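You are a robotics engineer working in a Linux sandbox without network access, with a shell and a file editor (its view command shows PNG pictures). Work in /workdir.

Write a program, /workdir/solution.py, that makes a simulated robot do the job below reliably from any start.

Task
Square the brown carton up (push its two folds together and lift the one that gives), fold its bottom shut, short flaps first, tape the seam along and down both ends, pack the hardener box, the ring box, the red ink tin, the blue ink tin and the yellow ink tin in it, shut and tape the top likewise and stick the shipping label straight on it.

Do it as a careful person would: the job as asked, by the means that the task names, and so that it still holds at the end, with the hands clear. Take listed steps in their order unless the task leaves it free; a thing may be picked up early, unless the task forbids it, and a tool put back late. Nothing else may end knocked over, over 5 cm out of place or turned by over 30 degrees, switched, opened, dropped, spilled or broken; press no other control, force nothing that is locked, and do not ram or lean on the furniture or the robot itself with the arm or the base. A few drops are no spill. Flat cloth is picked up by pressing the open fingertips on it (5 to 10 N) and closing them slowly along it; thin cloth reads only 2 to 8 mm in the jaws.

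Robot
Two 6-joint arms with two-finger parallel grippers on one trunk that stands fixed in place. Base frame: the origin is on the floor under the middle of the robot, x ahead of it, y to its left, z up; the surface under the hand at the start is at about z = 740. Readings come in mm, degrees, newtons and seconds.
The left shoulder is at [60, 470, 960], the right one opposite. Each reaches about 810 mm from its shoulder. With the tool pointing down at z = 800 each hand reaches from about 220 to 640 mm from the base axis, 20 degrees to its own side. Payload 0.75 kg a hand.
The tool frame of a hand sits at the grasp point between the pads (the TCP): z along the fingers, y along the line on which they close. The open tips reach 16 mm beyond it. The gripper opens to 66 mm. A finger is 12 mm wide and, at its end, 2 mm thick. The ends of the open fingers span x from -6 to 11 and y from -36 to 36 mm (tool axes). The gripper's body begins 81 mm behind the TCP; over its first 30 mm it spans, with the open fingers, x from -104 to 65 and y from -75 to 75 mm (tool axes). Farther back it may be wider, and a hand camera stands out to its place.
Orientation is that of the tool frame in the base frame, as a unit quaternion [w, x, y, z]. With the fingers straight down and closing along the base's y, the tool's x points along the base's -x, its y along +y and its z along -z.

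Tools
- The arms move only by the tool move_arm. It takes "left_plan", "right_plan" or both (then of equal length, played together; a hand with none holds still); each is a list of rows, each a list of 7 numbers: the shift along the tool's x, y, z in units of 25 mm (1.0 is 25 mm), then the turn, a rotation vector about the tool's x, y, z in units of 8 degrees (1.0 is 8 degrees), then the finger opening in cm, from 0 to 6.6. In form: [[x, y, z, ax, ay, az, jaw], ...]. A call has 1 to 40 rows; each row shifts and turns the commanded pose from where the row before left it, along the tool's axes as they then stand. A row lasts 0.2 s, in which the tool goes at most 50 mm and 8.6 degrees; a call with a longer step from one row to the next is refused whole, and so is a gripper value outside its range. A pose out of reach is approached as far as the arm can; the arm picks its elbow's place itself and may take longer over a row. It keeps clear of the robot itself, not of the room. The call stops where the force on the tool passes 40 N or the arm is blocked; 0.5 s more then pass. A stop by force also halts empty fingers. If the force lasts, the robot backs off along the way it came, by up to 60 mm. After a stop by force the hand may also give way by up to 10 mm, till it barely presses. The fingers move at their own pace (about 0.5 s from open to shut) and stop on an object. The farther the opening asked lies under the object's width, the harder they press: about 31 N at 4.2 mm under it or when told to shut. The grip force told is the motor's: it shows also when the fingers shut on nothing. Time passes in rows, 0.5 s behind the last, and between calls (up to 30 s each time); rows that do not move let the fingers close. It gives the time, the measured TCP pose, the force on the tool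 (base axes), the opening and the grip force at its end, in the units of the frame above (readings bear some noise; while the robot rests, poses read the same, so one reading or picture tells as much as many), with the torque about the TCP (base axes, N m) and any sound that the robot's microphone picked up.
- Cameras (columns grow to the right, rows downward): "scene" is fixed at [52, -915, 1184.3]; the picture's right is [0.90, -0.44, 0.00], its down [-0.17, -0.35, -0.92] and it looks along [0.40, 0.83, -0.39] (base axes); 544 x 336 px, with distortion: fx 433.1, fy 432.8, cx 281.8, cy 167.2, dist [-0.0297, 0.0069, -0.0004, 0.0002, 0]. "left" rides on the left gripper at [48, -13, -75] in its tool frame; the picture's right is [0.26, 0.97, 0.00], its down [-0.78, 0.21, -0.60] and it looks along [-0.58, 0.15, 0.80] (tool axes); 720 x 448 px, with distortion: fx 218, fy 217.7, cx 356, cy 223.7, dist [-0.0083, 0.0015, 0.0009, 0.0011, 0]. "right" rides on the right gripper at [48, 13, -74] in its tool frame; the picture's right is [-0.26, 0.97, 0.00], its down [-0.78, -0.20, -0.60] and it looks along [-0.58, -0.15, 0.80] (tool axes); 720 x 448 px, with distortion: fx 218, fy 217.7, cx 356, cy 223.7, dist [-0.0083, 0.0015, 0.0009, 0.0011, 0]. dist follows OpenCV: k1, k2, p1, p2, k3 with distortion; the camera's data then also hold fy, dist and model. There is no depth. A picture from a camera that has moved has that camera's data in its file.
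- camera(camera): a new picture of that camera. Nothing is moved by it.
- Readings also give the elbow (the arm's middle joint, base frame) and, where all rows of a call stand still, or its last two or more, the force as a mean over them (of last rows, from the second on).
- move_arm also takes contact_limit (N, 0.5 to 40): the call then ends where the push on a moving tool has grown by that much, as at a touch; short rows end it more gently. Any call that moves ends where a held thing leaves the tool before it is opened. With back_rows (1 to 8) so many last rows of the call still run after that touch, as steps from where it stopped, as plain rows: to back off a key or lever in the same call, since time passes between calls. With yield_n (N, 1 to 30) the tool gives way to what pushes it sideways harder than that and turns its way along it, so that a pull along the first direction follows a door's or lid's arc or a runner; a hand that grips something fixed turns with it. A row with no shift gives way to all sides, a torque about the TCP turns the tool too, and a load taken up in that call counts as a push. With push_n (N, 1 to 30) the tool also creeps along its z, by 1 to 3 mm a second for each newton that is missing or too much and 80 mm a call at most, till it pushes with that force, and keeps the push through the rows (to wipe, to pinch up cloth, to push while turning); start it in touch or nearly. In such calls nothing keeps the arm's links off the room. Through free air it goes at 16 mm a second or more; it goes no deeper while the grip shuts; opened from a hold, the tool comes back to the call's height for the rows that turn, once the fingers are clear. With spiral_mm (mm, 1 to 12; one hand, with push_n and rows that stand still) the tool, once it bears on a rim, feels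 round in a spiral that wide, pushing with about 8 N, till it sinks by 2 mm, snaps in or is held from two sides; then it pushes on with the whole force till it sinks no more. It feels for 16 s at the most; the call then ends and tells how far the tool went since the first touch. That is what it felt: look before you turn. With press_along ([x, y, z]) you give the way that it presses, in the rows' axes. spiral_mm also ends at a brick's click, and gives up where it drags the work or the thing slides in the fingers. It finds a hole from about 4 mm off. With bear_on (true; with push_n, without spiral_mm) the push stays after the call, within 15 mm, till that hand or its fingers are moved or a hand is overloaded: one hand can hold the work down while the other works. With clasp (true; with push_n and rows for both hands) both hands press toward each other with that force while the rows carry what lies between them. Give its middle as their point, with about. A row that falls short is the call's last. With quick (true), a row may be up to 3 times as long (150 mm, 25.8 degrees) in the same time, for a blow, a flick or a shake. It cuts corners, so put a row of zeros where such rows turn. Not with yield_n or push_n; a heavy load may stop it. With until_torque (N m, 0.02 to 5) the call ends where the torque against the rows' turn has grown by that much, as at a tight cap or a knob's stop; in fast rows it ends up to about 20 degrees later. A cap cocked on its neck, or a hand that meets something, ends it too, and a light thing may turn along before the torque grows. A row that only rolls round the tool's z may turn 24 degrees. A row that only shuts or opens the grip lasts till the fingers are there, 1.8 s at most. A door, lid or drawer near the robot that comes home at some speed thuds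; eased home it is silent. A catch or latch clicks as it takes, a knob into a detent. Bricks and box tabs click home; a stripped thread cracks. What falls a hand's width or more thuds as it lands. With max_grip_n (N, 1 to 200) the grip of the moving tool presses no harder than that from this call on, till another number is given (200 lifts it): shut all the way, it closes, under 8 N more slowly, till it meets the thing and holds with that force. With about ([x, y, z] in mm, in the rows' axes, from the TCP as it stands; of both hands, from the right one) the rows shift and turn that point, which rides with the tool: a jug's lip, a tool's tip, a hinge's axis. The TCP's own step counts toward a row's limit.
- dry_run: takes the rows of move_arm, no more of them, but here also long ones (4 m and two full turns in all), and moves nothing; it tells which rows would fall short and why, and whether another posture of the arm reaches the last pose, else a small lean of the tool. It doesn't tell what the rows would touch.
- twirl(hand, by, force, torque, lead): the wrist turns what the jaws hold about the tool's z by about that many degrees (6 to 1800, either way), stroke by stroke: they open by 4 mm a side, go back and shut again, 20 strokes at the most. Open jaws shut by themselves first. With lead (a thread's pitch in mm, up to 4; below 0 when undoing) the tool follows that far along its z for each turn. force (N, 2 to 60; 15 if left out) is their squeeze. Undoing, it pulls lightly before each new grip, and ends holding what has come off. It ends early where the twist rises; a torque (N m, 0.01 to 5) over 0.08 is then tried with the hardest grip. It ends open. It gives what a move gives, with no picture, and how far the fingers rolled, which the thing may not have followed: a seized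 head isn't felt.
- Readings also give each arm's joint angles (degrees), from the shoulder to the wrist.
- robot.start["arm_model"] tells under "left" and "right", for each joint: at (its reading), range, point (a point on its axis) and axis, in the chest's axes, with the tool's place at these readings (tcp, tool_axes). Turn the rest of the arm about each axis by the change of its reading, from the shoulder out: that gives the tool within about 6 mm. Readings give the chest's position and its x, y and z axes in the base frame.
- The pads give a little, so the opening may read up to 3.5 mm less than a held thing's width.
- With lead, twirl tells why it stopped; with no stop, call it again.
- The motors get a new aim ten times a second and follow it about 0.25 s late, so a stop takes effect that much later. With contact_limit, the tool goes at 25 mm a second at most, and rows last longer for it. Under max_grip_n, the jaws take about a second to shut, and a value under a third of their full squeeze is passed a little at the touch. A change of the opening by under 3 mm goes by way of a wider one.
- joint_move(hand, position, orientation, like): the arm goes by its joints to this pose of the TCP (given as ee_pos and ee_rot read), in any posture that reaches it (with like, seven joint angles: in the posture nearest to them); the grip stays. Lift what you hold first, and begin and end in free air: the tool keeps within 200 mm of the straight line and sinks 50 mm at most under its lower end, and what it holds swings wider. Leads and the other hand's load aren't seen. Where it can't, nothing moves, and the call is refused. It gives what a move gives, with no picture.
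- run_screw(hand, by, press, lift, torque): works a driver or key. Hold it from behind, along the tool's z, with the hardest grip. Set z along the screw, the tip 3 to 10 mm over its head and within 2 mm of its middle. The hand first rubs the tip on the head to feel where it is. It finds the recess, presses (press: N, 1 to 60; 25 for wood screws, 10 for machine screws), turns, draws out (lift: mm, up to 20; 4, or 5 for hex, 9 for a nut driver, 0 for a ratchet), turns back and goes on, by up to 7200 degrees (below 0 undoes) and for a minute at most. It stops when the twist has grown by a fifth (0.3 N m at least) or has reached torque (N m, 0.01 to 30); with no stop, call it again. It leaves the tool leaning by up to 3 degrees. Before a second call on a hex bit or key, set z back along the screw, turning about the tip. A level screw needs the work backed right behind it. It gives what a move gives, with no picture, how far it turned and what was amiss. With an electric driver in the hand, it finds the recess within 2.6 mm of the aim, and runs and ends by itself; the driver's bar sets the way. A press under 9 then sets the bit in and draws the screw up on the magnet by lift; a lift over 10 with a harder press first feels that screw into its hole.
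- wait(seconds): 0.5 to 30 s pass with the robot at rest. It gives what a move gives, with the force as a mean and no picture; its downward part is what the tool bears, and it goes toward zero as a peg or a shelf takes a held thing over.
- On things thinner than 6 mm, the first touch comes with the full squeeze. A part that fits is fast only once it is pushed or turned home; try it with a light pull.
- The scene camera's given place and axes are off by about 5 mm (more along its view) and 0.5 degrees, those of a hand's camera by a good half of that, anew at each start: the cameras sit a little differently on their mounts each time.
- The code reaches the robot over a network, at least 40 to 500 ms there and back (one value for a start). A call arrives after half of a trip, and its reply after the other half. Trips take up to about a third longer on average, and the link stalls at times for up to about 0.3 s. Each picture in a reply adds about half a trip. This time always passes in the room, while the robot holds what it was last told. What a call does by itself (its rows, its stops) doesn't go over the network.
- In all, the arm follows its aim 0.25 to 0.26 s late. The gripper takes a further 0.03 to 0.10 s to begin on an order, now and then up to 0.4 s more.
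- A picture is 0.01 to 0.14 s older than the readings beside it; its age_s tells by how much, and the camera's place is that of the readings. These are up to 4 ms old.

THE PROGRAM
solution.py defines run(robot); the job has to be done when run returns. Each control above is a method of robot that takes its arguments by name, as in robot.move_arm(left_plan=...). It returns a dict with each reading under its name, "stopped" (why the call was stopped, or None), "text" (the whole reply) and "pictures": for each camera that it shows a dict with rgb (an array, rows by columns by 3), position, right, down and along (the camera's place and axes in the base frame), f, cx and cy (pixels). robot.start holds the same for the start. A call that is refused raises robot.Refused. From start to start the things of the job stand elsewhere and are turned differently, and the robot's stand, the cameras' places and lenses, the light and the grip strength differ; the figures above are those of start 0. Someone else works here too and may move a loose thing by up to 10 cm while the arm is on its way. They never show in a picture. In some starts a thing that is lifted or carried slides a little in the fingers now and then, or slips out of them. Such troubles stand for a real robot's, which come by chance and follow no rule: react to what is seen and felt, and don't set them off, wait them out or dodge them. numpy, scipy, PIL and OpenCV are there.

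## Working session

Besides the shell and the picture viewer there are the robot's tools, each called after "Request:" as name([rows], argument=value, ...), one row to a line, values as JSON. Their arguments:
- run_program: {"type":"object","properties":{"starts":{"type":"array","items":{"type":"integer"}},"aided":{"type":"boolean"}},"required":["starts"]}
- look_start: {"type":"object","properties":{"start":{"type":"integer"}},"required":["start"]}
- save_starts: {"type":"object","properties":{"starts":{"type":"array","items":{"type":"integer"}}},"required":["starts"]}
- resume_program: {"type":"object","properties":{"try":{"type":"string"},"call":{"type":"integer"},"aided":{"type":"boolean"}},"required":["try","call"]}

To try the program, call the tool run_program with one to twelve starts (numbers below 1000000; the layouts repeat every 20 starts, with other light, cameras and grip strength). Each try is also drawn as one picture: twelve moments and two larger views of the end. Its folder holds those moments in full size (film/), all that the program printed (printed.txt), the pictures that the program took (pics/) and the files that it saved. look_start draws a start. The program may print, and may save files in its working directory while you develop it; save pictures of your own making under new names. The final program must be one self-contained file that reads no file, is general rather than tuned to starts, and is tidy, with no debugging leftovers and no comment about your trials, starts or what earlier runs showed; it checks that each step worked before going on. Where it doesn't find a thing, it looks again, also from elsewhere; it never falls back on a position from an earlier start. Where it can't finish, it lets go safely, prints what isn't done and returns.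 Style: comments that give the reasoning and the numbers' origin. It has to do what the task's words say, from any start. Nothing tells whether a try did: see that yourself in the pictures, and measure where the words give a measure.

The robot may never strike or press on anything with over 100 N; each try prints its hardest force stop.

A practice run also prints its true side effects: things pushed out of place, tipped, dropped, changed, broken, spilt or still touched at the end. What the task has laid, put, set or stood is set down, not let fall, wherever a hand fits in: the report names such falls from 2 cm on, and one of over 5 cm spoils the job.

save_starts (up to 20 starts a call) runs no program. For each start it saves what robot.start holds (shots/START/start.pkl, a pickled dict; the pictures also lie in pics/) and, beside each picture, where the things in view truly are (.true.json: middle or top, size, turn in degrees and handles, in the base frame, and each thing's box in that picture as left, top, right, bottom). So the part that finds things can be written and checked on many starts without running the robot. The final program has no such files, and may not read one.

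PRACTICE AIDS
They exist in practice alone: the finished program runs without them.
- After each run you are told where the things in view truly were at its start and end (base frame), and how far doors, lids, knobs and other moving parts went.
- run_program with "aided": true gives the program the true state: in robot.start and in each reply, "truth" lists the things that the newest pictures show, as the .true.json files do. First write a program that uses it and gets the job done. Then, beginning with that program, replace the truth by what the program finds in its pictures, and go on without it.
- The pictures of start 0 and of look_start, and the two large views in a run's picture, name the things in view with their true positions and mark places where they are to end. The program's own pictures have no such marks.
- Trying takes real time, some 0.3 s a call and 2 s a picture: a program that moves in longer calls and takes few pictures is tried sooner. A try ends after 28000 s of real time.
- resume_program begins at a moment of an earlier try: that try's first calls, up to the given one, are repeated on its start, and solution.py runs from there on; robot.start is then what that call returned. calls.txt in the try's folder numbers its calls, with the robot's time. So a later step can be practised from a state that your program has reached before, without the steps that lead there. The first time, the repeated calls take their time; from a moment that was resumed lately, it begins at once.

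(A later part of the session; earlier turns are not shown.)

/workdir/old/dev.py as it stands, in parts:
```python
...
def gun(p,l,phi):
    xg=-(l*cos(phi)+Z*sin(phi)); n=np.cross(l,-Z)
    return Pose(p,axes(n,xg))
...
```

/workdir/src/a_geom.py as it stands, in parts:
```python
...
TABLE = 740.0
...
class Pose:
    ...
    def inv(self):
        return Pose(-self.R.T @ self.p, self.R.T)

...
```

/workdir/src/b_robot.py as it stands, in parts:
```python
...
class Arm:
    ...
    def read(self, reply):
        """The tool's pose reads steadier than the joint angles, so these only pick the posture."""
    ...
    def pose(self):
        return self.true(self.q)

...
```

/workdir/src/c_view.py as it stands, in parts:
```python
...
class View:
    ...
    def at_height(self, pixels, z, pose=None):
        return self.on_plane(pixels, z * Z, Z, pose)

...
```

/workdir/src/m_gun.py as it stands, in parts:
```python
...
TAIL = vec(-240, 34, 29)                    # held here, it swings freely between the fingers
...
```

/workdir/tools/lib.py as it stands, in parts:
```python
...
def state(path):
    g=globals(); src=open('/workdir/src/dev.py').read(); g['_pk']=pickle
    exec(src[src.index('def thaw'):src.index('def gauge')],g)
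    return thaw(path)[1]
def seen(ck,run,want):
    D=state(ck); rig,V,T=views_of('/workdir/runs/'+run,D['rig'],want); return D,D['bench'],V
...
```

View /workdir/tmp/m.png

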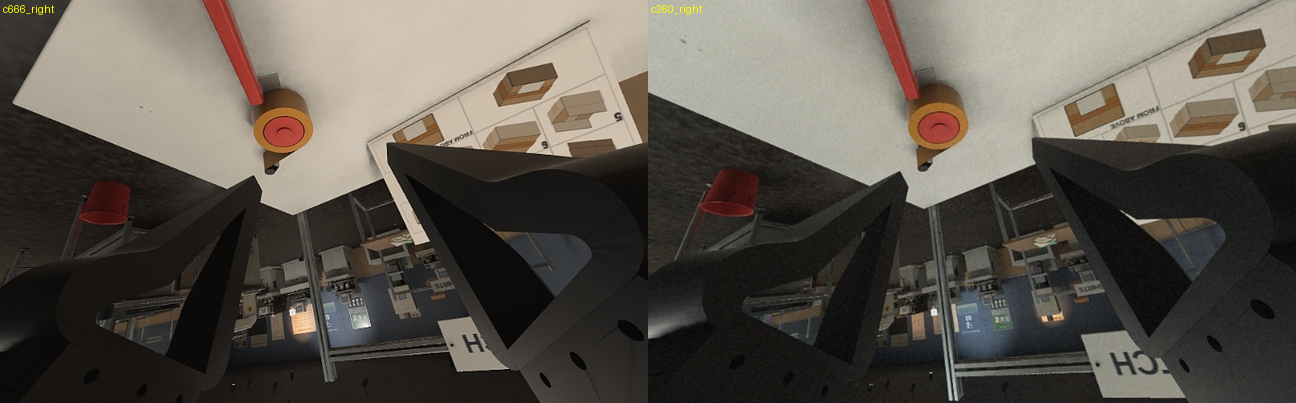

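```bash
cd /workdir && cat src/c_view.py | sed -n 1,122p; ls runs/088_start45/*.pkl; python3 - <<'E'
exec(open('tools/lib.py').read())
D,b,V=seen('088_start45/ck_long2.pkl','088_start45',[666])
v=V[0]
print([m for m in dir(v) if not m.startswith('_')])
print(b.table.p,b.table.yaw)
E
```

```text
# ----------------------------------------------------------------------------------------------
# Pictures
# ----------------------------------------------------------------------------------------------

# A finger as its hand's camera sees it: z, half width and thickness of some sections. The rail
# that carries the fingers covers the picture from this part of its height on.
FINGER = [(17, 8, 3), (-10, 16, 13), (-28, 22, 22), (-40, 26, 29), (-52, 28, 32), (-76, 20, 34)]
RAIL_ROW = 0.9
SPHERE = np.array([unit((x, y, z)) for x in (-1, 0, 1) for y in (-1, 0, 1) for z in (-1, 0, 1) if x or y or z])

# Paints once the table is white: hue, its tolerance, least and greatest saturation, least and
# greatest brightness (the table's is 1). The limits lie midway between a thing and its ground.
PAINTS = {"card": (32, 9, 0.18, 0.55, 0.25, 9), "taped card": (32, 10, 0.18, 9, 0.14, 9),
          "tape": (30, 12, 0.55, 9, 0.05, 9), "orange": (20, 8, 0.42, 9, 0.2, 9),
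          "red": (356, 13, 0.22, 9, 0.2, 9), "yellow": (50, 10, 0.25, 9, 0.4, 9),
          "blue": (224, 16, 0.18, 9, 0.18, 9), "bright blue": (224, 16, 0.27, 9, 0.62, 9),
          "green": (145, 30, 0.25, 9, 0.12, 9),
          "dark": (0, 999, -9, 0.45, -9, 0.62), "light": (0, 999, -9, 0.15, 0.6, 9)}


def ramp(x, middle, width):
    return np.clip((x - middle) / width + 0.5, 0, 1)


class View:
    """One picture with its lens and the pose of its camera (x right, y down, z along)."""

    def __init__(self, rig, camera, picture):
        self.rgb = np.ascontiguousarray(picture["rgb"])
        self.height, self.width = self.rgb.shape[:2]
        self.focal = vec(picture["f"], picture.get("fy", picture["f"]))
        self.centre = vec(picture["cx"], picture["cy"])
        self.dist = np.array(picture.get("dist", np.zeros(5)), float)
        self.told = camera_pose(picture)
        self.rig, self.camera = rig, camera
        self.arm = rig.arms.get(camera)
        if self.arm:
            self.q = self.arm.q
            self.crept = forward(camera, self.q).inv() @ self.told @ self.arm.eye.inv()     # since its reading
        self.place()
        self.free = self.uncovered()
        self.paints = {}

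    def paint(self, name):
        """How surely each pixel shows a paint, from 0 to 1."""
        if name not in self.paints:
            hue, tolerance, pale, deep, dark, bright = PAINTS[name]
            rgb = cv2.GaussianBlur(np.float32(self.rgb / self.rig.white[self.camera]), (0, 0), 0.6)
            h, s, v = cv2.split(cv2.cvtColor(rgb, cv2.COLOR_RGB2HSV))
            self.paints[name] = np.minimum.reduce([
                ramp(np.abs(wrap(h - hue)), tolerance, -5), ramp(s, pale, 0.16), ramp(s, deep, -0.1),
                ramp(v, dark, 0.15), ramp(v, bright, -0.15)])
        return self.paints[name]

    def place(self):
        """Put the camera where the calibration, as it now stands, has it."""
        if self.arm:
            self.tool = self.arm.true(self.q) @ self.crept
            self.pose = self.tool @ self.arm.eye @ self.rig.mounts[self.camera]
        else:
            self.pose = self.told @ self.rig.mounts[self.camera]

    def uncovered(self):
        """1 where no part of the robot is in the way."""
        free = np.ones((self.height, self.width), np.float32)
        for arm in self.rig.arms.values():
            if arm is self.arm:
                free[int(RAIL_ROW * self.height):] = 0
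                for side in (-1, 1):
                    self.fill(free, self.tool @ [(x, side * (arm.width / 2 + y), z) for z, half, thick in FINGER
                                                 for x in (-half, half) for y in (-1, thick)], 0)
                continue
            for ball in arm_balls(arm.side, arm.q + arm.offsets, arm.width):
                if (ball[:3] - self.pose.p) @ self.pose.R[:, 2] > 2 * ball[3]:
                    self.fill(free, ball[:3] + (ball[3] + 8) * SPHERE, 0)
        return free

    def fill(self, image, points, value, scale=1.0):
        """Paint the outline of a convex body into an image of `scale` times the picture's size."""
        pixels = self.project(points)
        pixels = (pixels[pixels[:, 0] > -9e3] + 0.5) * scale - 0.5
        if len(pixels) > 2:
            cv2.fillConvexPoly(image, cv2.convexHull(np.int32(np.round(pixels * 16))), value, shift=4)

    def project(self, points, pose=None):
        """Pixels of base-frame points. Points behind the camera land far outside the picture."""
        c = (pose or self.pose).inv() @ np.asarray(points, float)
        xy = np.clip(c[..., :2] / np.maximum(c[..., 2:], 1e-3), -20, 20)
        x, y = xy[..., 0], xy[..., 1]
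        k1, k2, p1, p2, k3 = self.dist
        r2 = np.minimum(x * x + y * y, 5.0)
        gain = 1 + r2 * (k1 + r2 * (k2 + r2 * k3))
        bent = np.stack([x * gain + 2 * p1 * x * y + p2 * (r2 + 2 * x * x),
                         y * gain + p1 * (r2 + 2 * y * y) + 2 * p2 * x * y], -1)
        return np.where(c[..., 2:] > 1, bent * self.focal + self.centre, -1e4)

    def rays(self, pixels, pose=None):
        K = np.array([[self.focal[0], 0, self.centre[0]], [0, self.focal[1], self.centre[1]], [0, 0, 1]])
        xy = cv2.undistortPoints(np.asarray(pixels, float).reshape(-1, 1, 2), K, self.dist)[:, 0]
        return np.column_stack([xy, np.ones(len(xy))]) @ (pose or self.pose).R.T

    def on_plane(self, pixels, point, normal=Z, pose=None):
        """Where the rays through pixels meet a plane."""
        rays, eye = self.rays(pixels, pose), (pose or self.pose).p
        return eye + rays * ((point - eye) @ normal / (rays @ normal))[:, None]

    def at_height(self, pixels, z, pose=None):
        return self.on_plane(pixels, z * Z, Z, pose)

    def inside(self, pixels, margin=2):
        return ((pixels[..., 0] >= margin) & (pixels[..., 0] < self.width - 1 - margin)
                & (pixels[..., 1] >= margin) & (pixels[..., 1] < self.height - 1 - margin))


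def sample(image, pixels):
    """The image's values at pixels (any shape x 2), interpolated."""
    flat = np.asarray(pixels, np.float32).reshape(-1, 2)
    parts = [cv2.remap(image, flat[i:i + 30000, None], None, cv2.INTER_LINEAR,
                       borderMode=cv2.BORDER_REPLICATE) for i in range(0, len(flat), 30000)]
    return np.concatenate(parts).reshape(pixels.shape[:-1] + image.shape[2:])
runs/088_start45/ck_clear.pkl
runs/088_start45/ck_flared.pkl
runs/088_start45/ck_label.pkl
runs/088_start45/ck_long.pkl
runs/088_start45/ck_long2.pkl
runs/088_start45/ck_packed.pkl
runs/088_start45/ck_pressed.pkl
runs/088_start45/ck_short.pkl
runs/088_start45/ck_short2.pkl
runs/088_start45/ck_square.pkl
runs/088_start45/ck_stood.pkl
runs/088_start45/ck_survey.pkl
runs/088_start45/ck_taped.pkl
runs/088_start45/ck_taped2.pkl
runs/088_start45/ck_tidy.pkl
runs/088_start45/ck_upright.pkl
runs/088_start45/log.pkl
['arm', 'at_height', 'camera', 'centre', 'crept', 'dist', 'fill', 'focal', 'free', 'height', 'inside', 'n', 'on_plane', 'paint', 'paints', 'place', 'pose', 'project', 'q', 'rays', 'rgb', 'rig', 'told', 'tool', 'truth', 'uncovered', 'width']
[246.2 452.1 740. ] 0.25498969913716957
```

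```bash
cd /workdir && python3 - <<'E'
exec(open('tools/lib.py').read())
for run,n,px in (('088_start45',666,[(14/.9,103/.9),(295/.9,214/.9)]),('088_start50',260,[(1,139/.9),((922-648)/.9,207/.9)])):
    D,b,V=seen(run+'/ck_long2.pkl',run,[n]); v=V[0]
    P=v.at_height(np.array(px),TABLE); print(b.table.p,P, b.table.inv()@P)
import glob
for f in sorted(glob.glob('runs/08[28]_*/ck_survey.pkl')):
    b=state(f[5:])['bench']; print(f[5:16],b.table.p[:2],round(b.table.yaw,1),b.gun.pose.p[:2], (b.table.inv()@b.gun.pose@TAIL)[:2])
E
```

```text
[246.2 452.1 740. ] [[ 254.  -946.3  740. ]
 [ 959.9 -934.2  740. ]] [[    1.5 -1398.5     0. ]
 [  707.5 -1389.5     0. ]]
[172.  447.5 740. ] [[  269.9 -1065.4   740. ]
 [  840.4  -943.5   740. ]] [[   92.  -1513.3     0. ]
 [  662.9 -1393.6     0. ]]
082_start35 [203.1 501.9] -0.0 [ 541.7 -558.5] [   97.5 -1074.1]
082_start36 [157.7 444.9] 0.4 [ 508.5 -597.5] [  101.  -1054.8]
082_start37 [245.4 447.2] 0.4 [ 694.4 -495.6] [  208.9 -1009.3]
082_start38 [174.1 452. ] 0.1 [ 534.1 -502.8] [  138.3 -1059.1]
082_start39 [201.2 498.6] 0.2 [ 567.6 -477.1] [  125.9 -1026.7]
082_start51 [250.3 448.7] 0.0 [ 672.7 -569.3] [  179.9 -1031.3]
082_start52 [298.3 491.7] -0.2 [ 650.3 -551.3] [  112.5 -1051. ]
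082_start53 [197.5 447.7] -0.4 [ 540.8 -604.6] [  110.7 -1022. ]
088_start40 [246.7 448. ] 0.2 [ 618.5 -579.7] [  138.  -1103.3]
088_start41 [258.  546.3] -0.6 [ 627.3 -476.1] [  138.5 -1043.5]
088_start42 [193.1 498. ] 0.7 [ 585.4 -476.2] [  139.2 -1002.2]
088_start43 [247.4 449.5] 0.6 [ 705.6 -558.5] [  205.3 -1034.5]
088_start44 [203.7 494.9] -0.0 [ 558.1 -550.3] [  113.  -1052.8]
088_start45 [246.2 452.1] 0.3 [ 626.4 -532. ] [  150.2 -1074.6]
088_start46 [196.5 497.4] 0.1 [ 590.9 -582.6] [  150.9 -1096.3]
088_start47 [186.1 450. ] -0.7 [ 524.  -682.9] [  113.3 -1082.5]
088_start48 [250.7 446.2] -0.2 [ 645.  -602.5] [  155.8 -1068.1]
088_start49 [166.6 546. ] 0.0 [ 539.5 -485.3] [  139.7 -1100.6]
088_start50 [172.  447.5] 0.2 [ 507.9 -596.9] [   89.7 -1054.1]
088_start54 [248.  502.4] 0.5 [ 612.3 -537.6] [  112.6 -1054.4]
```

```bash
cd /workdir && sed -n 1,110p src/a_geom.py; cat src/i_items.py src/n_pack.py
```

```text
import copy
import re
from contextlib import suppress
from itertools import product

import cv2
import numpy as np
from scipy.optimize import least_squares
from scipy.spatial.transform import Rotation

# ----------------------------------------------------------------------------------------------
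# Geometry. Lengths are in mm, angles in degrees, in the robot's base frame unless said otherwise.
# ----------------------------------------------------------------------------------------------

X, Y, Z = np.eye(3)
TABLE = 740.0


def vec(*numbers):
    return np.array(numbers, float)


def unit(v):
    v = np.asarray(v, float)
    return v / np.linalg.norm(v)


def rot(axis, degrees):
    return Rotation.from_rotvec(unit(axis) * np.radians(degrees)).as_matrix()


def rotvec(R):
    return np.degrees(Rotation.from_matrix(R).as_rotvec())


def from_rotvec(degrees):
    return Rotation.from_rotvec(np.radians(degrees)).as_matrix()


def cos(degrees):
    return np.cos(np.radians(degrees))


def sin(degrees):
    return np.sin(np.radians(degrees))


def atan2(y, x):
    return np.degrees(np.arctan2(y, x))


def rot_x(a):
    c, s = cos(a), sin(a)
    return np.array([[1, 0, 0], [0, c, -s], [0, s, c]])


def rot_y(a):
    c, s = cos(a), sin(a)
    return np.array([[c, 0, s], [0, 1, 0], [-s, 0, c]])


def rot_z(a):
    c, s = cos(a), sin(a)
    return np.array([[c, -s, 0], [s, c, 0], [0, 0, 1]])


def wrap(degrees, period=360.0):
    return (degrees + period / 2) % period - period / 2


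def heading(degrees):
    return vec(cos(degrees), sin(degrees), 0)


def axes(z, x):
    """The orientation whose z is `z` and whose x lies as near to `x` as it can."""
    z = unit(z)
    x = unit(np.asarray(x, float) - z * np.dot(x, z))
    return np.column_stack([x, np.cross(z, x), z])


class Pose:
    """A rigid frame: position p and rotation matrix R."""

    def __init__(self, p=(0, 0, 0), R=np.eye(3)):
        self.p = np.array(p, float)
        self.R = np.array(R, float)

    def __matmul__(self, other):
        if isinstance(other, Pose):
            return Pose(self.p + self.R @ other.p, self.R @ other.R)
        return np.asarray(other, float) @ self.R.T + self.p

    def inv(self):
        return Pose(-self.R.T @ self.p, self.R.T)

    def moved(self, shift):
        return Pose(self.p + shift, self.R)

    def ahead(self, mm):
        """Shifted along its own z: for a tool, along the fingers."""
        return Pose(self.p + mm * self.R[:, 2], self.R)

    def turned(self, R, about=None):
        about = self.p if about is None else about
        return Pose(about + R @ (self.p - about), R @ self.R)

    def toward(self, other, part):
        return Pose(self.p + part * (other.p - self.p),
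                    self.R @ from_rotvec(part * rotvec(self.R.T @ other.R)))


# ----------------------------------------------------------------------------------------------
# Picking and placing the five items, which all stand on the left arm's side
# ----------------------------------------------------------------------------------------------

PAD = vec(2, 0, 8)      # the point between the fingers that is brought to an item's middle
RELEASE = 8             # how much wider than an item the jaws open to let it go
ASIDE = 200             # left of this y an item is out of the carton's way


def item_grasp(item, lean, spin):
    """The tool in an item's frame: across its width, near its top, leaning along its length."""
    return touching((item.size[2] - 9) * Z, attitude(lean, spin, spin), PAD)


def lean_of(grasp):
    return atan2(-grasp.R[2, 0], -grasp.R[2, 2])


def item_balls(item, grasp):
    length, width, height = item.size
    r = min(width, height) / 2
    middles = [(x, y, height / 2) for x in np.linspace(r - length / 2, length / 2 - r, 4) for y in (r - width / 2, width / 2 - r)]
    return np.column_stack([grasp.inv() @ middles, np.full(len(middles), r + 1)])


def holds(arm, item):
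    return abs(arm.width - item.size[1] + 1.5) < 5


def grasps(bench, item, leans):
    """Ways to take an item off the table: room, the tool in the item's frame, joint angles above."""
    arm, blocks, options = bench.rig.left, bench.blocks(item), []
    for lean, spin in product(leans, range(0, 360, 30 if item in bench.tins else 180)):
        grasp = item_grasp(item, lean, spin)
        room, q = ease(arm, [(item.pose @ grasp).moved(h * Z) for h in (80, 40, 0)], blocks)
        options.append((min(room, 15) - abs(lean) / 20 - np.abs(q - arm.q).max() / 100, grasp, q))
    return options


def slide_out(bench, item):
    """Draw an item that the jaws can't get round into the open, with the fingertips on its top."""
    rig, arm, blocks, options = bench.rig, bench.rig.left, bench.blocks(item), []
    for azimuth, spin in product(range(0, 360, 30), range(0, 360, 90)):
        start = touching(item.pose.p + item.size[2] * Z + 10 * heading(azimuth), attitude(25, azimuth, azimuth + spin))
        shift = 45 * heading(azimuth)
        room, q = ease(arm, [start.ahead(-80), start, start.moved(shift)], blocks, 0)
        gap = gap_of_blocks([(pose.moved(shift), half) for pose, half in item.blocks], blocks)
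        options.append((min(room, gap / 2), start, shift, q))
    start, shift, q = best(options, f"slide the {item.name} out")
    arm.jaw = 0
    travel(rig, bench.blocks(), left=q)
    rig.move(left=[start.ahead(-5), Press(start, -4 * Z), Press(start.moved(1.2 * shift), -4 * Z),
                   start.moved(shift).ahead(-60)], step=8)
    item.pose, arm.jaw = item.pose.moved(shift), OPEN


def pick(bench, item, leans):
    """Lift an item off the table. Its frame is turned, as its symmetry allows, so that the jaws
    close along its y."""
    rig, arm = bench.rig, bench.rig.left
    for _ in range(7):
        room, grasp, q = roomiest(grasps(bench, item, leans))
        note(f"take {item.name}", (room,))
        if room < -1:
            slide_out(bench, item)
            continue
        arm.jaw = OPEN
        travel(rig, bench.blocks(), left=q)
        if not bench.stayed(item, [rig.look("left")]):
            continue
        rig.move(left=(item.pose @ grasp).moved(32 * Z), step=20)
        rig.settle(arm)
        rig.move(left=item.pose @ grasp, step=10)
        rig.settle(arm)
        if np.linalg.norm(arm.pose.p - (item.pose @ grasp).p) < 6:
            rig.grip(arm, 0, max_grip_n=20)
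        if holds(arm, item):
            # The jaws centre the item between them; the other two ways it stays where it stood.
            grasp = grasp @ Pose(((item.pose @ grasp).inv() @ arm.pose).p * (1, 0, 1))
            rig.move(left=arm.goal.moved(65 * Z), step=15)
            if holds(arm, item):
                arm.held, spin = item_balls(item, grasp), Pose(R=rot_z(grasp.yaw))
                item.pose, bench.in_hand, bench.item_grasp = item.pose @ spin, item, spin.inv() @ grasp
                return
        rig.grip(arm, OPEN)
        rig.move(left=q)
    raise Trouble(f"the {item.name} could not be picked up")


def sight_held(bench, view):
    """Take the grasp as the hand's camera shows it: the item may have slid or swung between the pads."""
    arm, item, grasp = bench.rig.left, bench.in_hand, bench.item_grasp

    def seen(numbers):
        return (Pose(numbers[:3] + PAD, rot_y(numbers[3])) @ Pose(-PAD) @ grasp.inv()).inv()

    paint, solids = item.looks[0]
    numbers, agreement = fit(lambda numbers: [([view], paint, [view.tool @ seen(numbers).inv() @ solid for solid in solids])],
                             np.zeros(4), [6, 1, 5, 5], reaches=(12, 8, 5, 3, 2))
    note("held", (agreement, numbers[:3], numbers[3]))
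    grasp = seen(numbers) if agreement > 0.4 else grasp
    item.pose, arm.held, bench.item_grasp = view.tool @ grasp.inv(), item_balls(item, grasp), grasp


def set_down(bench, pose, sideways=np.zeros(3)):
    """Lower the held item from right above a pose, or from a little to its side, let go and go
    back the same way. False, with the item still in hand, if something is in the way."""
    rig, arm, item, down = bench.rig, bench.rig.left, bench.in_hand, pose @ bench.item_grasp
    way_back = [down.moved(sideways + 52 * Z), arm.goal]
    rig.move(left=way_back[0], step=15)
    rig.settle(arm, within=1.2)
    rig.move(left=[down.moved(sideways + 8 * Z), down.moved(7 * Z)], step=7)
    if arm.force[2] > 5 and arm.pose.p[2] > arm.goal.p[2] + 6:
        rig.move(left=way_back, step=15)
        return False
    rig.move(left=Press(down, -Z), step=4)
    item.pose, arm.held, bench.in_hand = pose, None, None
    rig.grip(arm, item.size[1] + RELEASE)
    rig.move(left=arm.pose.moved(30 * Z), step=8)
    rig.move(left=way_back, step=25)
    return True


def lost(bench):
    """After a carry: whether the item has slipped out. If so, it is looked for."""
    arm, item = bench.rig.left, bench.in_hand
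    if holds(arm, item):
        return False
    item.pose, arm.held, bench.in_hand = on_table(*arm.pose.p[:2], 0), None, None
    bench.rig.grip(arm, OPEN)
    bench.rig.move(left=arm.pose.moved(30 * Z))
    bench.find(item)
    return True


def free_spot(bench):
    """A place out of the way, in easy reach, with room for the fingers all round the held item.
    Gives the item's pose there and the joint angles above it."""
    arm, item, grasp, blocks, spots, options = bench.rig.left, bench.in_hand, bench.item_grasp, bench.blocks(), [], []
    for x, y, turn in product(range(220, 600, 15), range(ASIDE + 20, 500, 15), (0, 50, -50)):
        pose = on_table(x, y, item.pose.yaw + turn)
        reach = np.linalg.norm((pose.p - SHOULDER["left"])[:2])
        balls = item_balls(item, pose.inv())
        if 270 < reach < 520 and min(bench.inset(ball[:3]) - ball[3] for ball in balls) > 30:
            gap = gap_to_blocks(balls, blocks)
            spots.append((min(gap, 45) - np.linalg.norm(pose.p - item.pose.p) / 50 - abs(turn) / 60, pose))
    for worth, pose in sorted(spots, key=lambda spot: -spot[0])[:100]:
        room, q = ease(arm, [(pose @ grasp).moved(h * Z) for h in (65, 30, 0)], blocks, near=arm.q)
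        options.append((min(room, 15) + worth / 3 - np.abs(q - arm.q).max() / 100, pose, q))
    return best(options, f"put the {item.name} aside", 5)


def put_aside(bench):
    rig, item = bench.rig, bench.in_hand
    for _ in range(3):
        spot, q = free_spot(bench)
        travel(rig, bench.blocks(), left=q)
        if lost(bench):
            return
        sight_held(bench, rig.look("left"))
        if set_down(bench, spot):
            return
        for other in bench.items:
            if other not in (item, *bench.packed):
                bench.find(other)
    raise Trouble(f"the {item.name} could not be set down")


def clear_space(bench):
    """Put the items that stand where the carton is to be worked on farther to the left."""
    for _ in range(2 * len(bench.items)):
        near = [item for item in bench.items if item.pose.p[1] < ASIDE]
        if not near:
            return
        leans = (0, 15, -15, 30, -30)
        item = max(near, key=lambda item: roomiest(grasps(bench, item, leans))[0])
        pick(bench, item, leans)
        put_aside(bench)
    raise Trouble("the items could not be put aside")


# ----------------------------------------------------------------------------------------------
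# Packing
# ----------------------------------------------------------------------------------------------

FLARE = -56     # bent out so far, the long flaps let the hand's cameras in
FLOOR = BOARD / 2 - SHORT_HINGE
# As they are creased, the top short flaps sweep both ends of the carton: they pass a tin within
# 50 mm of the middle and the ring box within 68. So the items go into the middle, the hardener box
# on two of the tins. In the order of Bench.items: x, y, height, the tilt that the edges of the
# bottom flaps give them, and how far off along y they come down, to keep off their neighbours.
SLOTS = [(37, -33, 0, -8, 0), (-25, -50, -1, 5, 8), (-24, 3, -1, 5, 12), (24, 48, -1, -6, 0), (-13, -12, 38, 5, 0)]


def slot_pose(slot, mirror):
    """In the carton's frame: the item's pose, and the way to where it comes down."""
    x, y, height, tilt, off = slot
    return Pose((mirror[0] * x, mirror[1] * y, FLOOR + height), rot_y(mirror[0] * tilt)), mirror[1] * off * Y


def over_rim(slot):
    """How far above its slot an item is clear of the flaps."""
    return LONG_HINGE + FLAP + 20 - FLOOR - slot[2]


def ways_in(bench, carton, item, slot, mirror, grasps=None):
    """Ways to lower an item into a slot: room, the grasp, the item's pose there, joint angles above."""
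    arm, options, rim = bench.rig.left, [], carton.rim
    blocks, opening = [*bench.blocks(bench.carton, *bench.items), *rim], item.size[1] + RELEASE
    contents = [block(carton.pose @ other.pose, *extents) for other in bench.packed for extents in other.body]
    hand, (place, sideways) = hand_balls("left", opening), slot_pose(slot, mirror)
    for grasp in grasps or [item_grasp(item, lean, 0) for lean in range(2, 39, 6)]:
        for turn in range(0, 360, 15) if item in bench.tins else (90, 270):
            pose = place @ Pose(R=rot_z(turn))
            way = [carton.pose @ pose.moved(off) @ grasp for off in (sideways + over_rim(slot) * Z, sideways + 7 * Z, 0)]
            balls = np.column_stack([way[-1] @ hand[:, :3], hand[:, 3]])
            if gap_to_blocks(balls, rim) > -5:
                room, q = ease(arm, way, blocks, opening)
                # A finger may graze a neighbour, which gives way.
                room = min(room, 14, gap_to_blocks(balls, contents) + 8)
                options.append((room - np.abs(q - arm.q).max() / 200, grasp, pose, q))
    return options


def packing_plan(bench, carton):
    """The room to pack, and which way round the slots are best laid."""
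    return roomiest((min(roomiest(ways_in(bench, carton, item, slot, mirror))[0] for item, slot in zip(bench.items, SLOTS)), mirror)
                    for mirror in product((1, -1), repeat=2))


def turn_upright(bench):
    """Turn the carton over on to its taped bottom, at a place where the left hand can pack it."""
    if not bench.carton.lower[0]:
        bench.carton = Carton(bench.carton.pose @ Pose(R=rot_y(180)), lower=(90,) * 4)
    carton, options, places = bench.carton, [], []
    next_place = taping_place(bench, carton)
    for place in product(range(300, 425, 20), range(-70, 40, 15), (-10, -20, -30)):
        flared = carton.but(upper=(0, 0, FLARE, FLARE)).at(*place)
        # Farther than 565 mm from its shoulder, the hand cannot lean as it must.
        too_far = max(np.linalg.norm(place[:2] - SHOULDER["left"][:2]) - 565, 0)
        room = min(footing(bench, flared) - 5, pinch_plan(bench, [flared, carton.at(*next_place)])[0], 10 - too_far / 4)
        options.append((room - np.linalg.norm(place - vec(340, -10, -20)) / 40, place))
    for room, place in sorted(options, reverse=True)[:6]:
        upright = carton.at(*place)
        places.append((min(room, long_flap_plan(bench, upright, FLARE)[0],
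                           packing_plan(bench, upright.but(upper=(0, 0, -25, -25)))[0]), place))
    for _ in range(4):
        plans, (start, tilt) = [], tilt_of(bench.carton, Y)
        for (room, place), tilt in product(places, (180, -180) if abs(tilt) > 170 else [tilt]):
            plan = turn_plan(bench, turning(carton, start, tilt, Y, place), FLANK_OF,
                             range(-60, 61, 15), [(-33, 33), (-20, 33), (-33, 20), (-10, 25), (20, 33)])
            plans.append((min(room, plan[0]) + (room + plan[0]) / 10, *plan[1:]))
        if turn_over(bench, Y, *best(plans, "turn the carton upright", -5)):
            return
    raise Trouble("the carton could not be turned upright")


def flare(bench):
    for _ in range(3):
        if max(bench.carton.upper[2:]) > -16:
            bend_long_flaps(bench, FLARE)


def pack_item(bench, item, slot, mirror):
    """False if it has to be taken up again. Once packed, its pose is kept in the carton's frame."""
    rig, arm = bench.rig, bench.rig.left
    options = ways_in(bench, bench.carton, item, slot, mirror)
    pick(bench, item, {round(lean_of(option[1])) for option in options if option[0] > roomiest(options)[0] - 3})
    for _ in range(4):
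        grasp = bench.item_grasp
        room, *way = roomiest(ways_in(bench, bench.carton, item, slot, mirror, [grasp]))
        note("way in", (room, lean_of(grasp), way and way[1].yaw))
        if room < -4:
            break
        _, pose, q = way
        travel(rig, bench.blocks(), left=q - arm.error(q))
        if lost(bench):
            return False
        views = [rig.look(camera) for camera in rig.mounts]
        sight_held(bench, views[0])
        slid = max(np.linalg.norm(bench.item_grasp.p - grasp.p), abs(lean_of(bench.item_grasp) - lean_of(grasp)))
        if bench.carton_stayed(views) and slid < 6:
            frame = bench.carton.pose
            if set_down(bench, frame @ pose, frame.R @ slot_pose(slot, mirror)[1]):
                item.pose = pose
                bench.packed.append(item)
                return True
    put_aside(bench)
    return False


def look_inside(bench):
    """From above, the left hand sees best where the carton and its contents are."""
    rig, middle = bench.rig, bench.carton.pose.p
    rig.left.jaw = OPEN
    above = bench.view_from(rig.left, middle, homeward(rig.left, middle), 8, 350)
    carton = bench.sight_standing((0.5, 0.5, 8, 8), [above, rig.look("right")])
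    for item in bench.packed:
        blocks = [block(carton.pose @ other.pose, *extents) for other in bench.packed if other is not item for extents in other.body]
        pose, agreement = item.fitted([above], carton.pose @ item.pose, [*blocks, *carton.rim], reaches=(9, 5, 3))
        note(item.name, (agreement, carton.pose.inv() @ pose.p))
        if agreement > 0.5:
            item.pose = carton.pose.inv() @ pose


def pack(bench):
    rig = bench.rig
    # The right hand watches the carton from where it is out of the left one's way.
    rig.right.jaw = OPEN
    travel(rig, bench.blocks(), right=bench.viewpoint(rig.right, bench.carton.pose.p, -100, 45, 450, balls_of(rig.left)))
    look_inside(bench)
    mirror, = best([packing_plan(bench, bench.carton)], "pack the carton", -4)
    for item, slot in zip(bench.items, SLOTS):
        if item in bench.packed:
            continue
        if not any(pack_item(bench, item, slot, mirror) for _ in range(4)):
            raise Trouble(f"the {item.name} could not be packed")
        look_inside(bench)
        ishow(item)
```

```bash
cd /workdir && cat src/g_things.py; cat tools/mock.py
```

```text
# ----------------------------------------------------------------------------------------------
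# The things on the table
# ----------------------------------------------------------------------------------------------

def slab(x, y, z):
    return corners(block(Pose(), x, y, z))


def flat_solids():
    """The flat carton. Its frame sits on the table under the middle of the front wall, x from the
    left fold (-110) to the right one (270). The two end walls slope by 2 degrees. Its dark cut
    edges make it look 0.8 mm larger all round than it is."""
    solids, rim = [], 0.8 * CUBE * (1, 1, 0)
    for left, length, z, rise, hinge in ((-110, 220, 0, 0, LONG_HINGE), (50, 220, 8.8, 0, LONG_HINGE),
                                         (-110, 160, 3.5, 5.3, SHORT_HINGE), (110, 160, 0, 5.3, SHORT_HINGE)):
        frame = Pose((left, 0, z), rot_y(-atan2(rise, length)))
        solids += [frame @ (slab((0, length), (-hinge, hinge), (0, BOARD)) + rim),
                   frame @ (slab((BOARD, length - BOARD), (-hinge - FLAP, hinge + FLAP), (0, BOARD)) + rim)]
    return solids


FLAT = flat_solids()


class Thing:
    """A rigid thing. `looks` lists its paints, each with the solids that wear it; `body` lists
    the extents of the blocks that it fills, in the frame `lean`; `cue` is a stricter paint to
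    search the table for. Its frame sits under it, on what it stands on."""

    sure = 0.4      # the share of its outline that must be seen

    def __init__(self, name, looks, body, yaws=(0,), cue=None, lean=Pose()):
        self.name, self.looks, self.body, self.yaws, self.cue, self.lean = name, looks, body, yaws, cue, lean
        self.pose = None

    @property
    def blocks(self):
        return [block(self.pose @ self.lean, *extents) for extents in self.body]

    @property
    def place(self):
        return vec(*self.pose.p[:2], self.pose.yaw)

    @property
    def size(self):
        return np.ptp(np.array(self.body, float), axis=(0, 2))

    def parts(self, views, pose):
        """Its looks, each with the views that can show it when it lies at about a pose."""
        return [(views, *look) for look in self.looks]

    def fitted(self, views, pose, blocks=(), spread=(15, 15, 0, 0, 0, 10), **options):
        """Its pose near a given one, and how well that agrees with the views. `spread` is how far
        it may lie off along and about the base's axes."""
        spread = np.array(spread, float) * [1, 1, 1, 1, 1, len(self.yaws) > 1]
        free, looks = spread > 0, self.parts(views, pose)

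        def placed(numbers):
            change = np.zeros(6)
            change[free] = numbers
            return pose.moved(change[:3]).turned(from_rotvec(change[3:]))

        def parts(numbers):
            return [(seeing, paint, [placed(numbers) @ solid for solid in solids]) for seeing, paint, solids in looks]

        numbers, agreement = fit(parts, np.zeros(free.sum()), spread[free], [STAND_BLOCK, *blocks], **options)
        return placed(numbers), agreement

    def sought(self, views, blocks=(), **area):
        """Its pose anywhere in an area of the table, and how well that agrees with the views."""
        paint, solids = self.looks[0]
        height = np.mean([solid[:, 2].max() if np.ptp(solid[:, 2]) < 50 else solid[:, 2].mean() for solid in solids])
        place, _ = Plan(views, self.cue or paint, TABLE + height, blocks=blocks, **area).match(solids, self.yaws, rim=12)
        return self.fitted(views, on_table(*place), blocks, reaches=(15, 9, 5, 4))


def flat_carton():
    return Thing("carton", [("card", FLAT)], [((-110, 270), (-130.5, 130.5), (0, 12.3))], range(-180, 0, 3))


def small_box(name, paint, length, width, height):
    extents = (-length / 2, length / 2), (-width / 2, width / 2), (0, height)
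    return Thing(name, [(paint, [slab(*extents)])], [extents], range(-90, 90, 6))


def ink_tin(paint):
    """51 mm across and 40 high; its lid is coloured out to a radius of 22.5."""
    body = [((-x, x), (-y, y), (0, 40)) for x, y in ((25.5, 10), (19.5, 19.5), (10, 25.5))]
    return Thing(f"{paint} ink tin", [(paint, [drum(0, 0, 22.5, [40])])], body, cue={"blue": "bright blue"}.get(paint))


HUB, ROLL = drum(-105.5, 59, 36.5, [55.3]), drum(-105.5, 59, 54.6, [7, 55.5])
# The gun's handle with its rounded edges, and the part of it that a hand that holds it sees.
HANDLE, HANDLE_FRONT = (np.vstack([corner + 4 * SPHERE for corner in slab((end, -166), (26.6, 40.4), (18.4, 40))])
                        for end in (-288, -250))
STRIP = np.array([(x, y, z) for x, y in np.linspace((-57, 84), (-25, 21), 4) for z in (7, 31, 55.5)])      # to the roller
GUN_INSIDES = [("red", np.array([(x, 34, z) for x in range(-283, -165, 23) for z in (23, 36)])),
               ("tape", np.vstack([drum(-105.5, 59, 47, [14, 48])[::3], STRIP[1::3]]))]


class TapeGun(Thing):
    """It lies on its side plate, with the roller over the origin and the handle toward -x."""

    sure = 0.68     # on a wrong side, its handle and a part of its roll give up to 0.58

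    def __init__(self):
        body = [((-160, -51), (5, 113), (0, 58)), ((-292, -160), (23, 45), (0, 46)), ((-60, 12), (-12, 40), (0, 56))]
        super().__init__("tape gun", [("red", [HUB, HANDLE])], body, range(-180, 180, 5))

    def parts(self, views, pose):
        facing = [view for view in views if (pose.inv() @ view.pose.p)[2] > 75]
        return [(facing, "red", [HUB, HANDLE]), ([view for view in views if view not in facing], "red", [HANDLE]),
                (views, "taped card", [ROLL, STRIP])]

    def fitted(self, views, pose, blocks=(), **options):
        plate = [block(pose, x, y, (0, 3)) for x, y in (((-172, -70), (18, 74)), ((-70, 0), (3, 40)))]
        return super().fitted(views, pose, [*blocks, *plate], **options)

    def sought(self, views, blocks=(), **area):
        """After a fall it may lie on any side or lean on something."""
        options = [super().sought(views, blocks, **area)[::-1]]
        for side in range(0, 360, 90) if options[0][0] < self.sure else ():
            pose = self.strewn(views, side, **area)
            for reaches in ((15, 9), (9, 5, 4)):
                pose, agreement = self.fitted(views, pose, blocks, spread=(20, 20, 20, 8, 8, 8), reaches=reaches)
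            options.append((agreement - 0.05, pose))
        note("gun options", [option[0] for option in options])
        return roomiest(options)[::-1]

    @staticmethod
    def strewn(views, side, x, y):
        """Roughly how it lies, if on about that side. Guns are strewn with their handles on lines of
        sight to red pixels; those whose insides show their colours best are strewn round again."""
        chance, middle, places = np.random.default_rng(0), HANDLE.mean(0), [[np.mean(x), np.mean(y), TABLE]]
        for view in views:
            red = np.argwhere(view.paint("red") * view.free > 0.5)[:, ::-1]
            places += [view.at_height(chance.choice(red, 40), TABLE + z) for z in range(10, 200, 6) if len(red)]
        places = np.vstack(places)
        places = places[(x[0] < places[:, 0]) & (places[:, 0] < x[1]) & (y[0] < places[:, 1]) & (places[:, 1] < y[1])]
        guns = np.column_stack([places, chance.normal((0, 0, side), (360, 20, 0), (len(places), 3))])
        for scatter in np.geomspace(14, 2, 10):
            turns, score = Rotation.from_euler("ZYX", guns[:, 3:], degrees=True).as_matrix(), 0
            for view, (paint, inside) in product(views, GUN_INSIDES):
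                # The gun's other colour or its grey plate may be in the way; that does not count against it.
                worth = (view.paint(paint) + view.paint("red") + view.paint("taped card") - 1) * view.free
                points = guns[:, None, :3] + (inside - middle) @ turns.transpose(0, 2, 1)
                pixels, eye = view.project(points), middle + (view.pose.p - guns[:, None, :3]) @ turns
                crossing = inside + (eye - inside) * inside[:, 2:] / (inside - eye)[..., 2:]
                covered = (eye[..., 2] < 0) & (np.abs(crossing[..., :2] - (-86, 42)) < (86, 32)).all(-1)
                shown = np.maximum(sample(worth, pixels) * view.inside(pixels), covered - 1.0)
                score += np.where(points[..., 2] > TABLE, shown, -1).mean(1)
            good = np.argsort(score)[-60:]
            pose = touching(guns[good[-1], :3], turns[good[-1]], middle)
            guns = chance.normal(np.repeat(guns[good], 20, axis=0), scatter * vec(1, 1, 1, 0.5, 0.5, 0))
        return pose


def label_feeder():
    """The origin lies under the label's middle; the label's free end points along -y."""
    deck = [slab((-59, -38), (-27, 79), (75, 75)), slab((38, 59), (-27, 79), (75, 75)), slab((-59, 59), (57, 79), (75, 75))]
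    return Thing("label feeder", [("dark", deck), ("light", [slab((-38, 38), (-57, 57), (75, 75))])],
                 [((-60, 60), (-33, 85), (0, 75)), ((-38, 38), (-57, -33), (73, 77))], range(-180, 180, 5))


def leaflet():
    """A card that leans back by 28 degrees from the origin, known by its two lowest pictures."""
    face = Pose(R=rot_y(-62))
    pictures = [face @ slab((13, 80), (-148, -56), (0, 0)),
                face @ [(87, 115, 0), (67, 54, 0), (41, 54, 0), (14, 85, 0), (36, 146, 0), (62, 146, 0)]]
    return Thing("leaflet", [("taped card", pictures)], [((0, 305), (-210, 210), (-150, 5))], range(-30, 31, 4), lean=face)
#!/usr/bin/env python3
"""mock.py starts... : run solution.py on a purely kinematic robot with blind perception."""
import re,sys,os,pickle,json,glob,time
os.environ['OMP_NUM_THREADS']='1'
os.makedirs('/workdir/tmp/mock',exist_ok=True); os.chdir('/workdir/tmp/mock')
g={'__name__':'sol'}; exec(compile(open('/workdir/solution.py').read(),'/workdir/solution.py','exec'),g); g['MOCK']=True; globals().update({k:v for k,v in g.items() if not k.startswith('__')})
class Mock:
    class Refused(Exception): pass
    def __init__(self,s):
        self.start=pickle.load(open(f'/workdir/shots/{s}/start.pkl','rb')); self.t=0; self.pics=0; self.calls=0
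        self.q={k:np.delete(self.start[k+'_joint angles'],2) for k in SIDES}; self.aim={k:Arm(k,self.start).aim for k in SIDES}; self.w={k:66 for k in SIDES}
        if g.get('RESUME'):
            d,dev=thaw(g['RESUME'])
            for k,a in dev['rig'].arms.items(): self.q[k]=a.q; self.aim[k]=a.aim; self.w[k]=a.width
    def reply(self):
        r=dict(self.start,stopped=None,text='',pictures={},time=self.t)
        for k in SIDES:
            P=forward(k,self.q[k]); r[k+'_ee_pos']=P.p; r[k+'_ee_rot']=np.roll(Rotation.from_matrix(P.R).as_quat(),1)
            r[k+'_joint angles']=list(np.insert(self.q[k],2,0)); r[k+'_width']=self.w[k]; r[k+'_mean force']=[0,0,0]
        return r
    def move_arm(self,**kw):
        for k in SIDES:
            if k+'_plan' in kw: self.q[k]=DEV['rig'].arms[k].goal_q; self.w[k]=kw[k+'_plan'][-1][6]*10
        self.t+=0.8+0.2*len(kw.get('left_plan') or kw['right_plan']); self.calls+=1
        return self.reply()
    def joint_move(self,hand,like,**k): self.q[hand]=np.delete(like,2); self.t+=1; return self.reply()
    def wait(self,seconds): self.t+=seconds; return self.reply()
    def camera(self,camera): self.pics+=1; return dict(self.reply(),pictures={camera:self.start['pictures'][camera]})
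def survey(b):
    D=pickle.load(open(f'/workdir/tmp/things{s}.pkl','rb')); b.table=Pose(*D['table']); b.carton.pose=on_table(*pickle.load(open(f'/workdir/tmp/cal{s}.pkl','rb'))['flat'])
    D['hardener box'],D['ring box']=D['h'],D['r']
    for t in (b.gun,b.feeder,b.leaflet,*b.items): t.pose=Pose(*D[t.name])
    b.gun_home=b.gun.pose; b.rig.left.fixtures=[*ROBOT_BLOCKS,block(b.table,(-900,900),(WALL,WALL+200),(0,900))]
    travel(b.rig,UNKNOWN,**{k:Pose(v[-1][:3],attitude(*v[-1][3:])) for k,v in SURVEY.items()})
Bench.survey=survey; g['fit']=lambda parts,start,*a,**k:(np.array(start,float),1.0); g['holds']=lambda *a:True
Rig.look=lambda rig,c: rig.robot.camera(camera=c) and None
exec(open('/workdir/tools/mock_extra.py').read())
quiet='-q' in sys.argv
if quiet:
    def note(what,vals):
        if what!='look' and ' ' in what and isinstance(vals[0],float) and vals[0]<6 and vals[0]!=1: print('    low:',what,'%.1f'%vals[0])
    g['note']=note; g['say']=lambda *a:'line ' in str(a[0]) and print('    ERR',' '.join(re.findall(r'in (\w+)\n',a[0])),a[0].strip().split('\n')[-1],*a[1:])
for s in [int(a) for a in sys.argv[1:] if a!='-q'] or [4]:
    m=Mock(s); t=time.time(); g['run'](m); print(s,'mock: robot time %.0f s, %d calls, %d pics, cpu %.1f s'%(m.t,m.calls,m.pics,time.time()-t),flush=True)
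```

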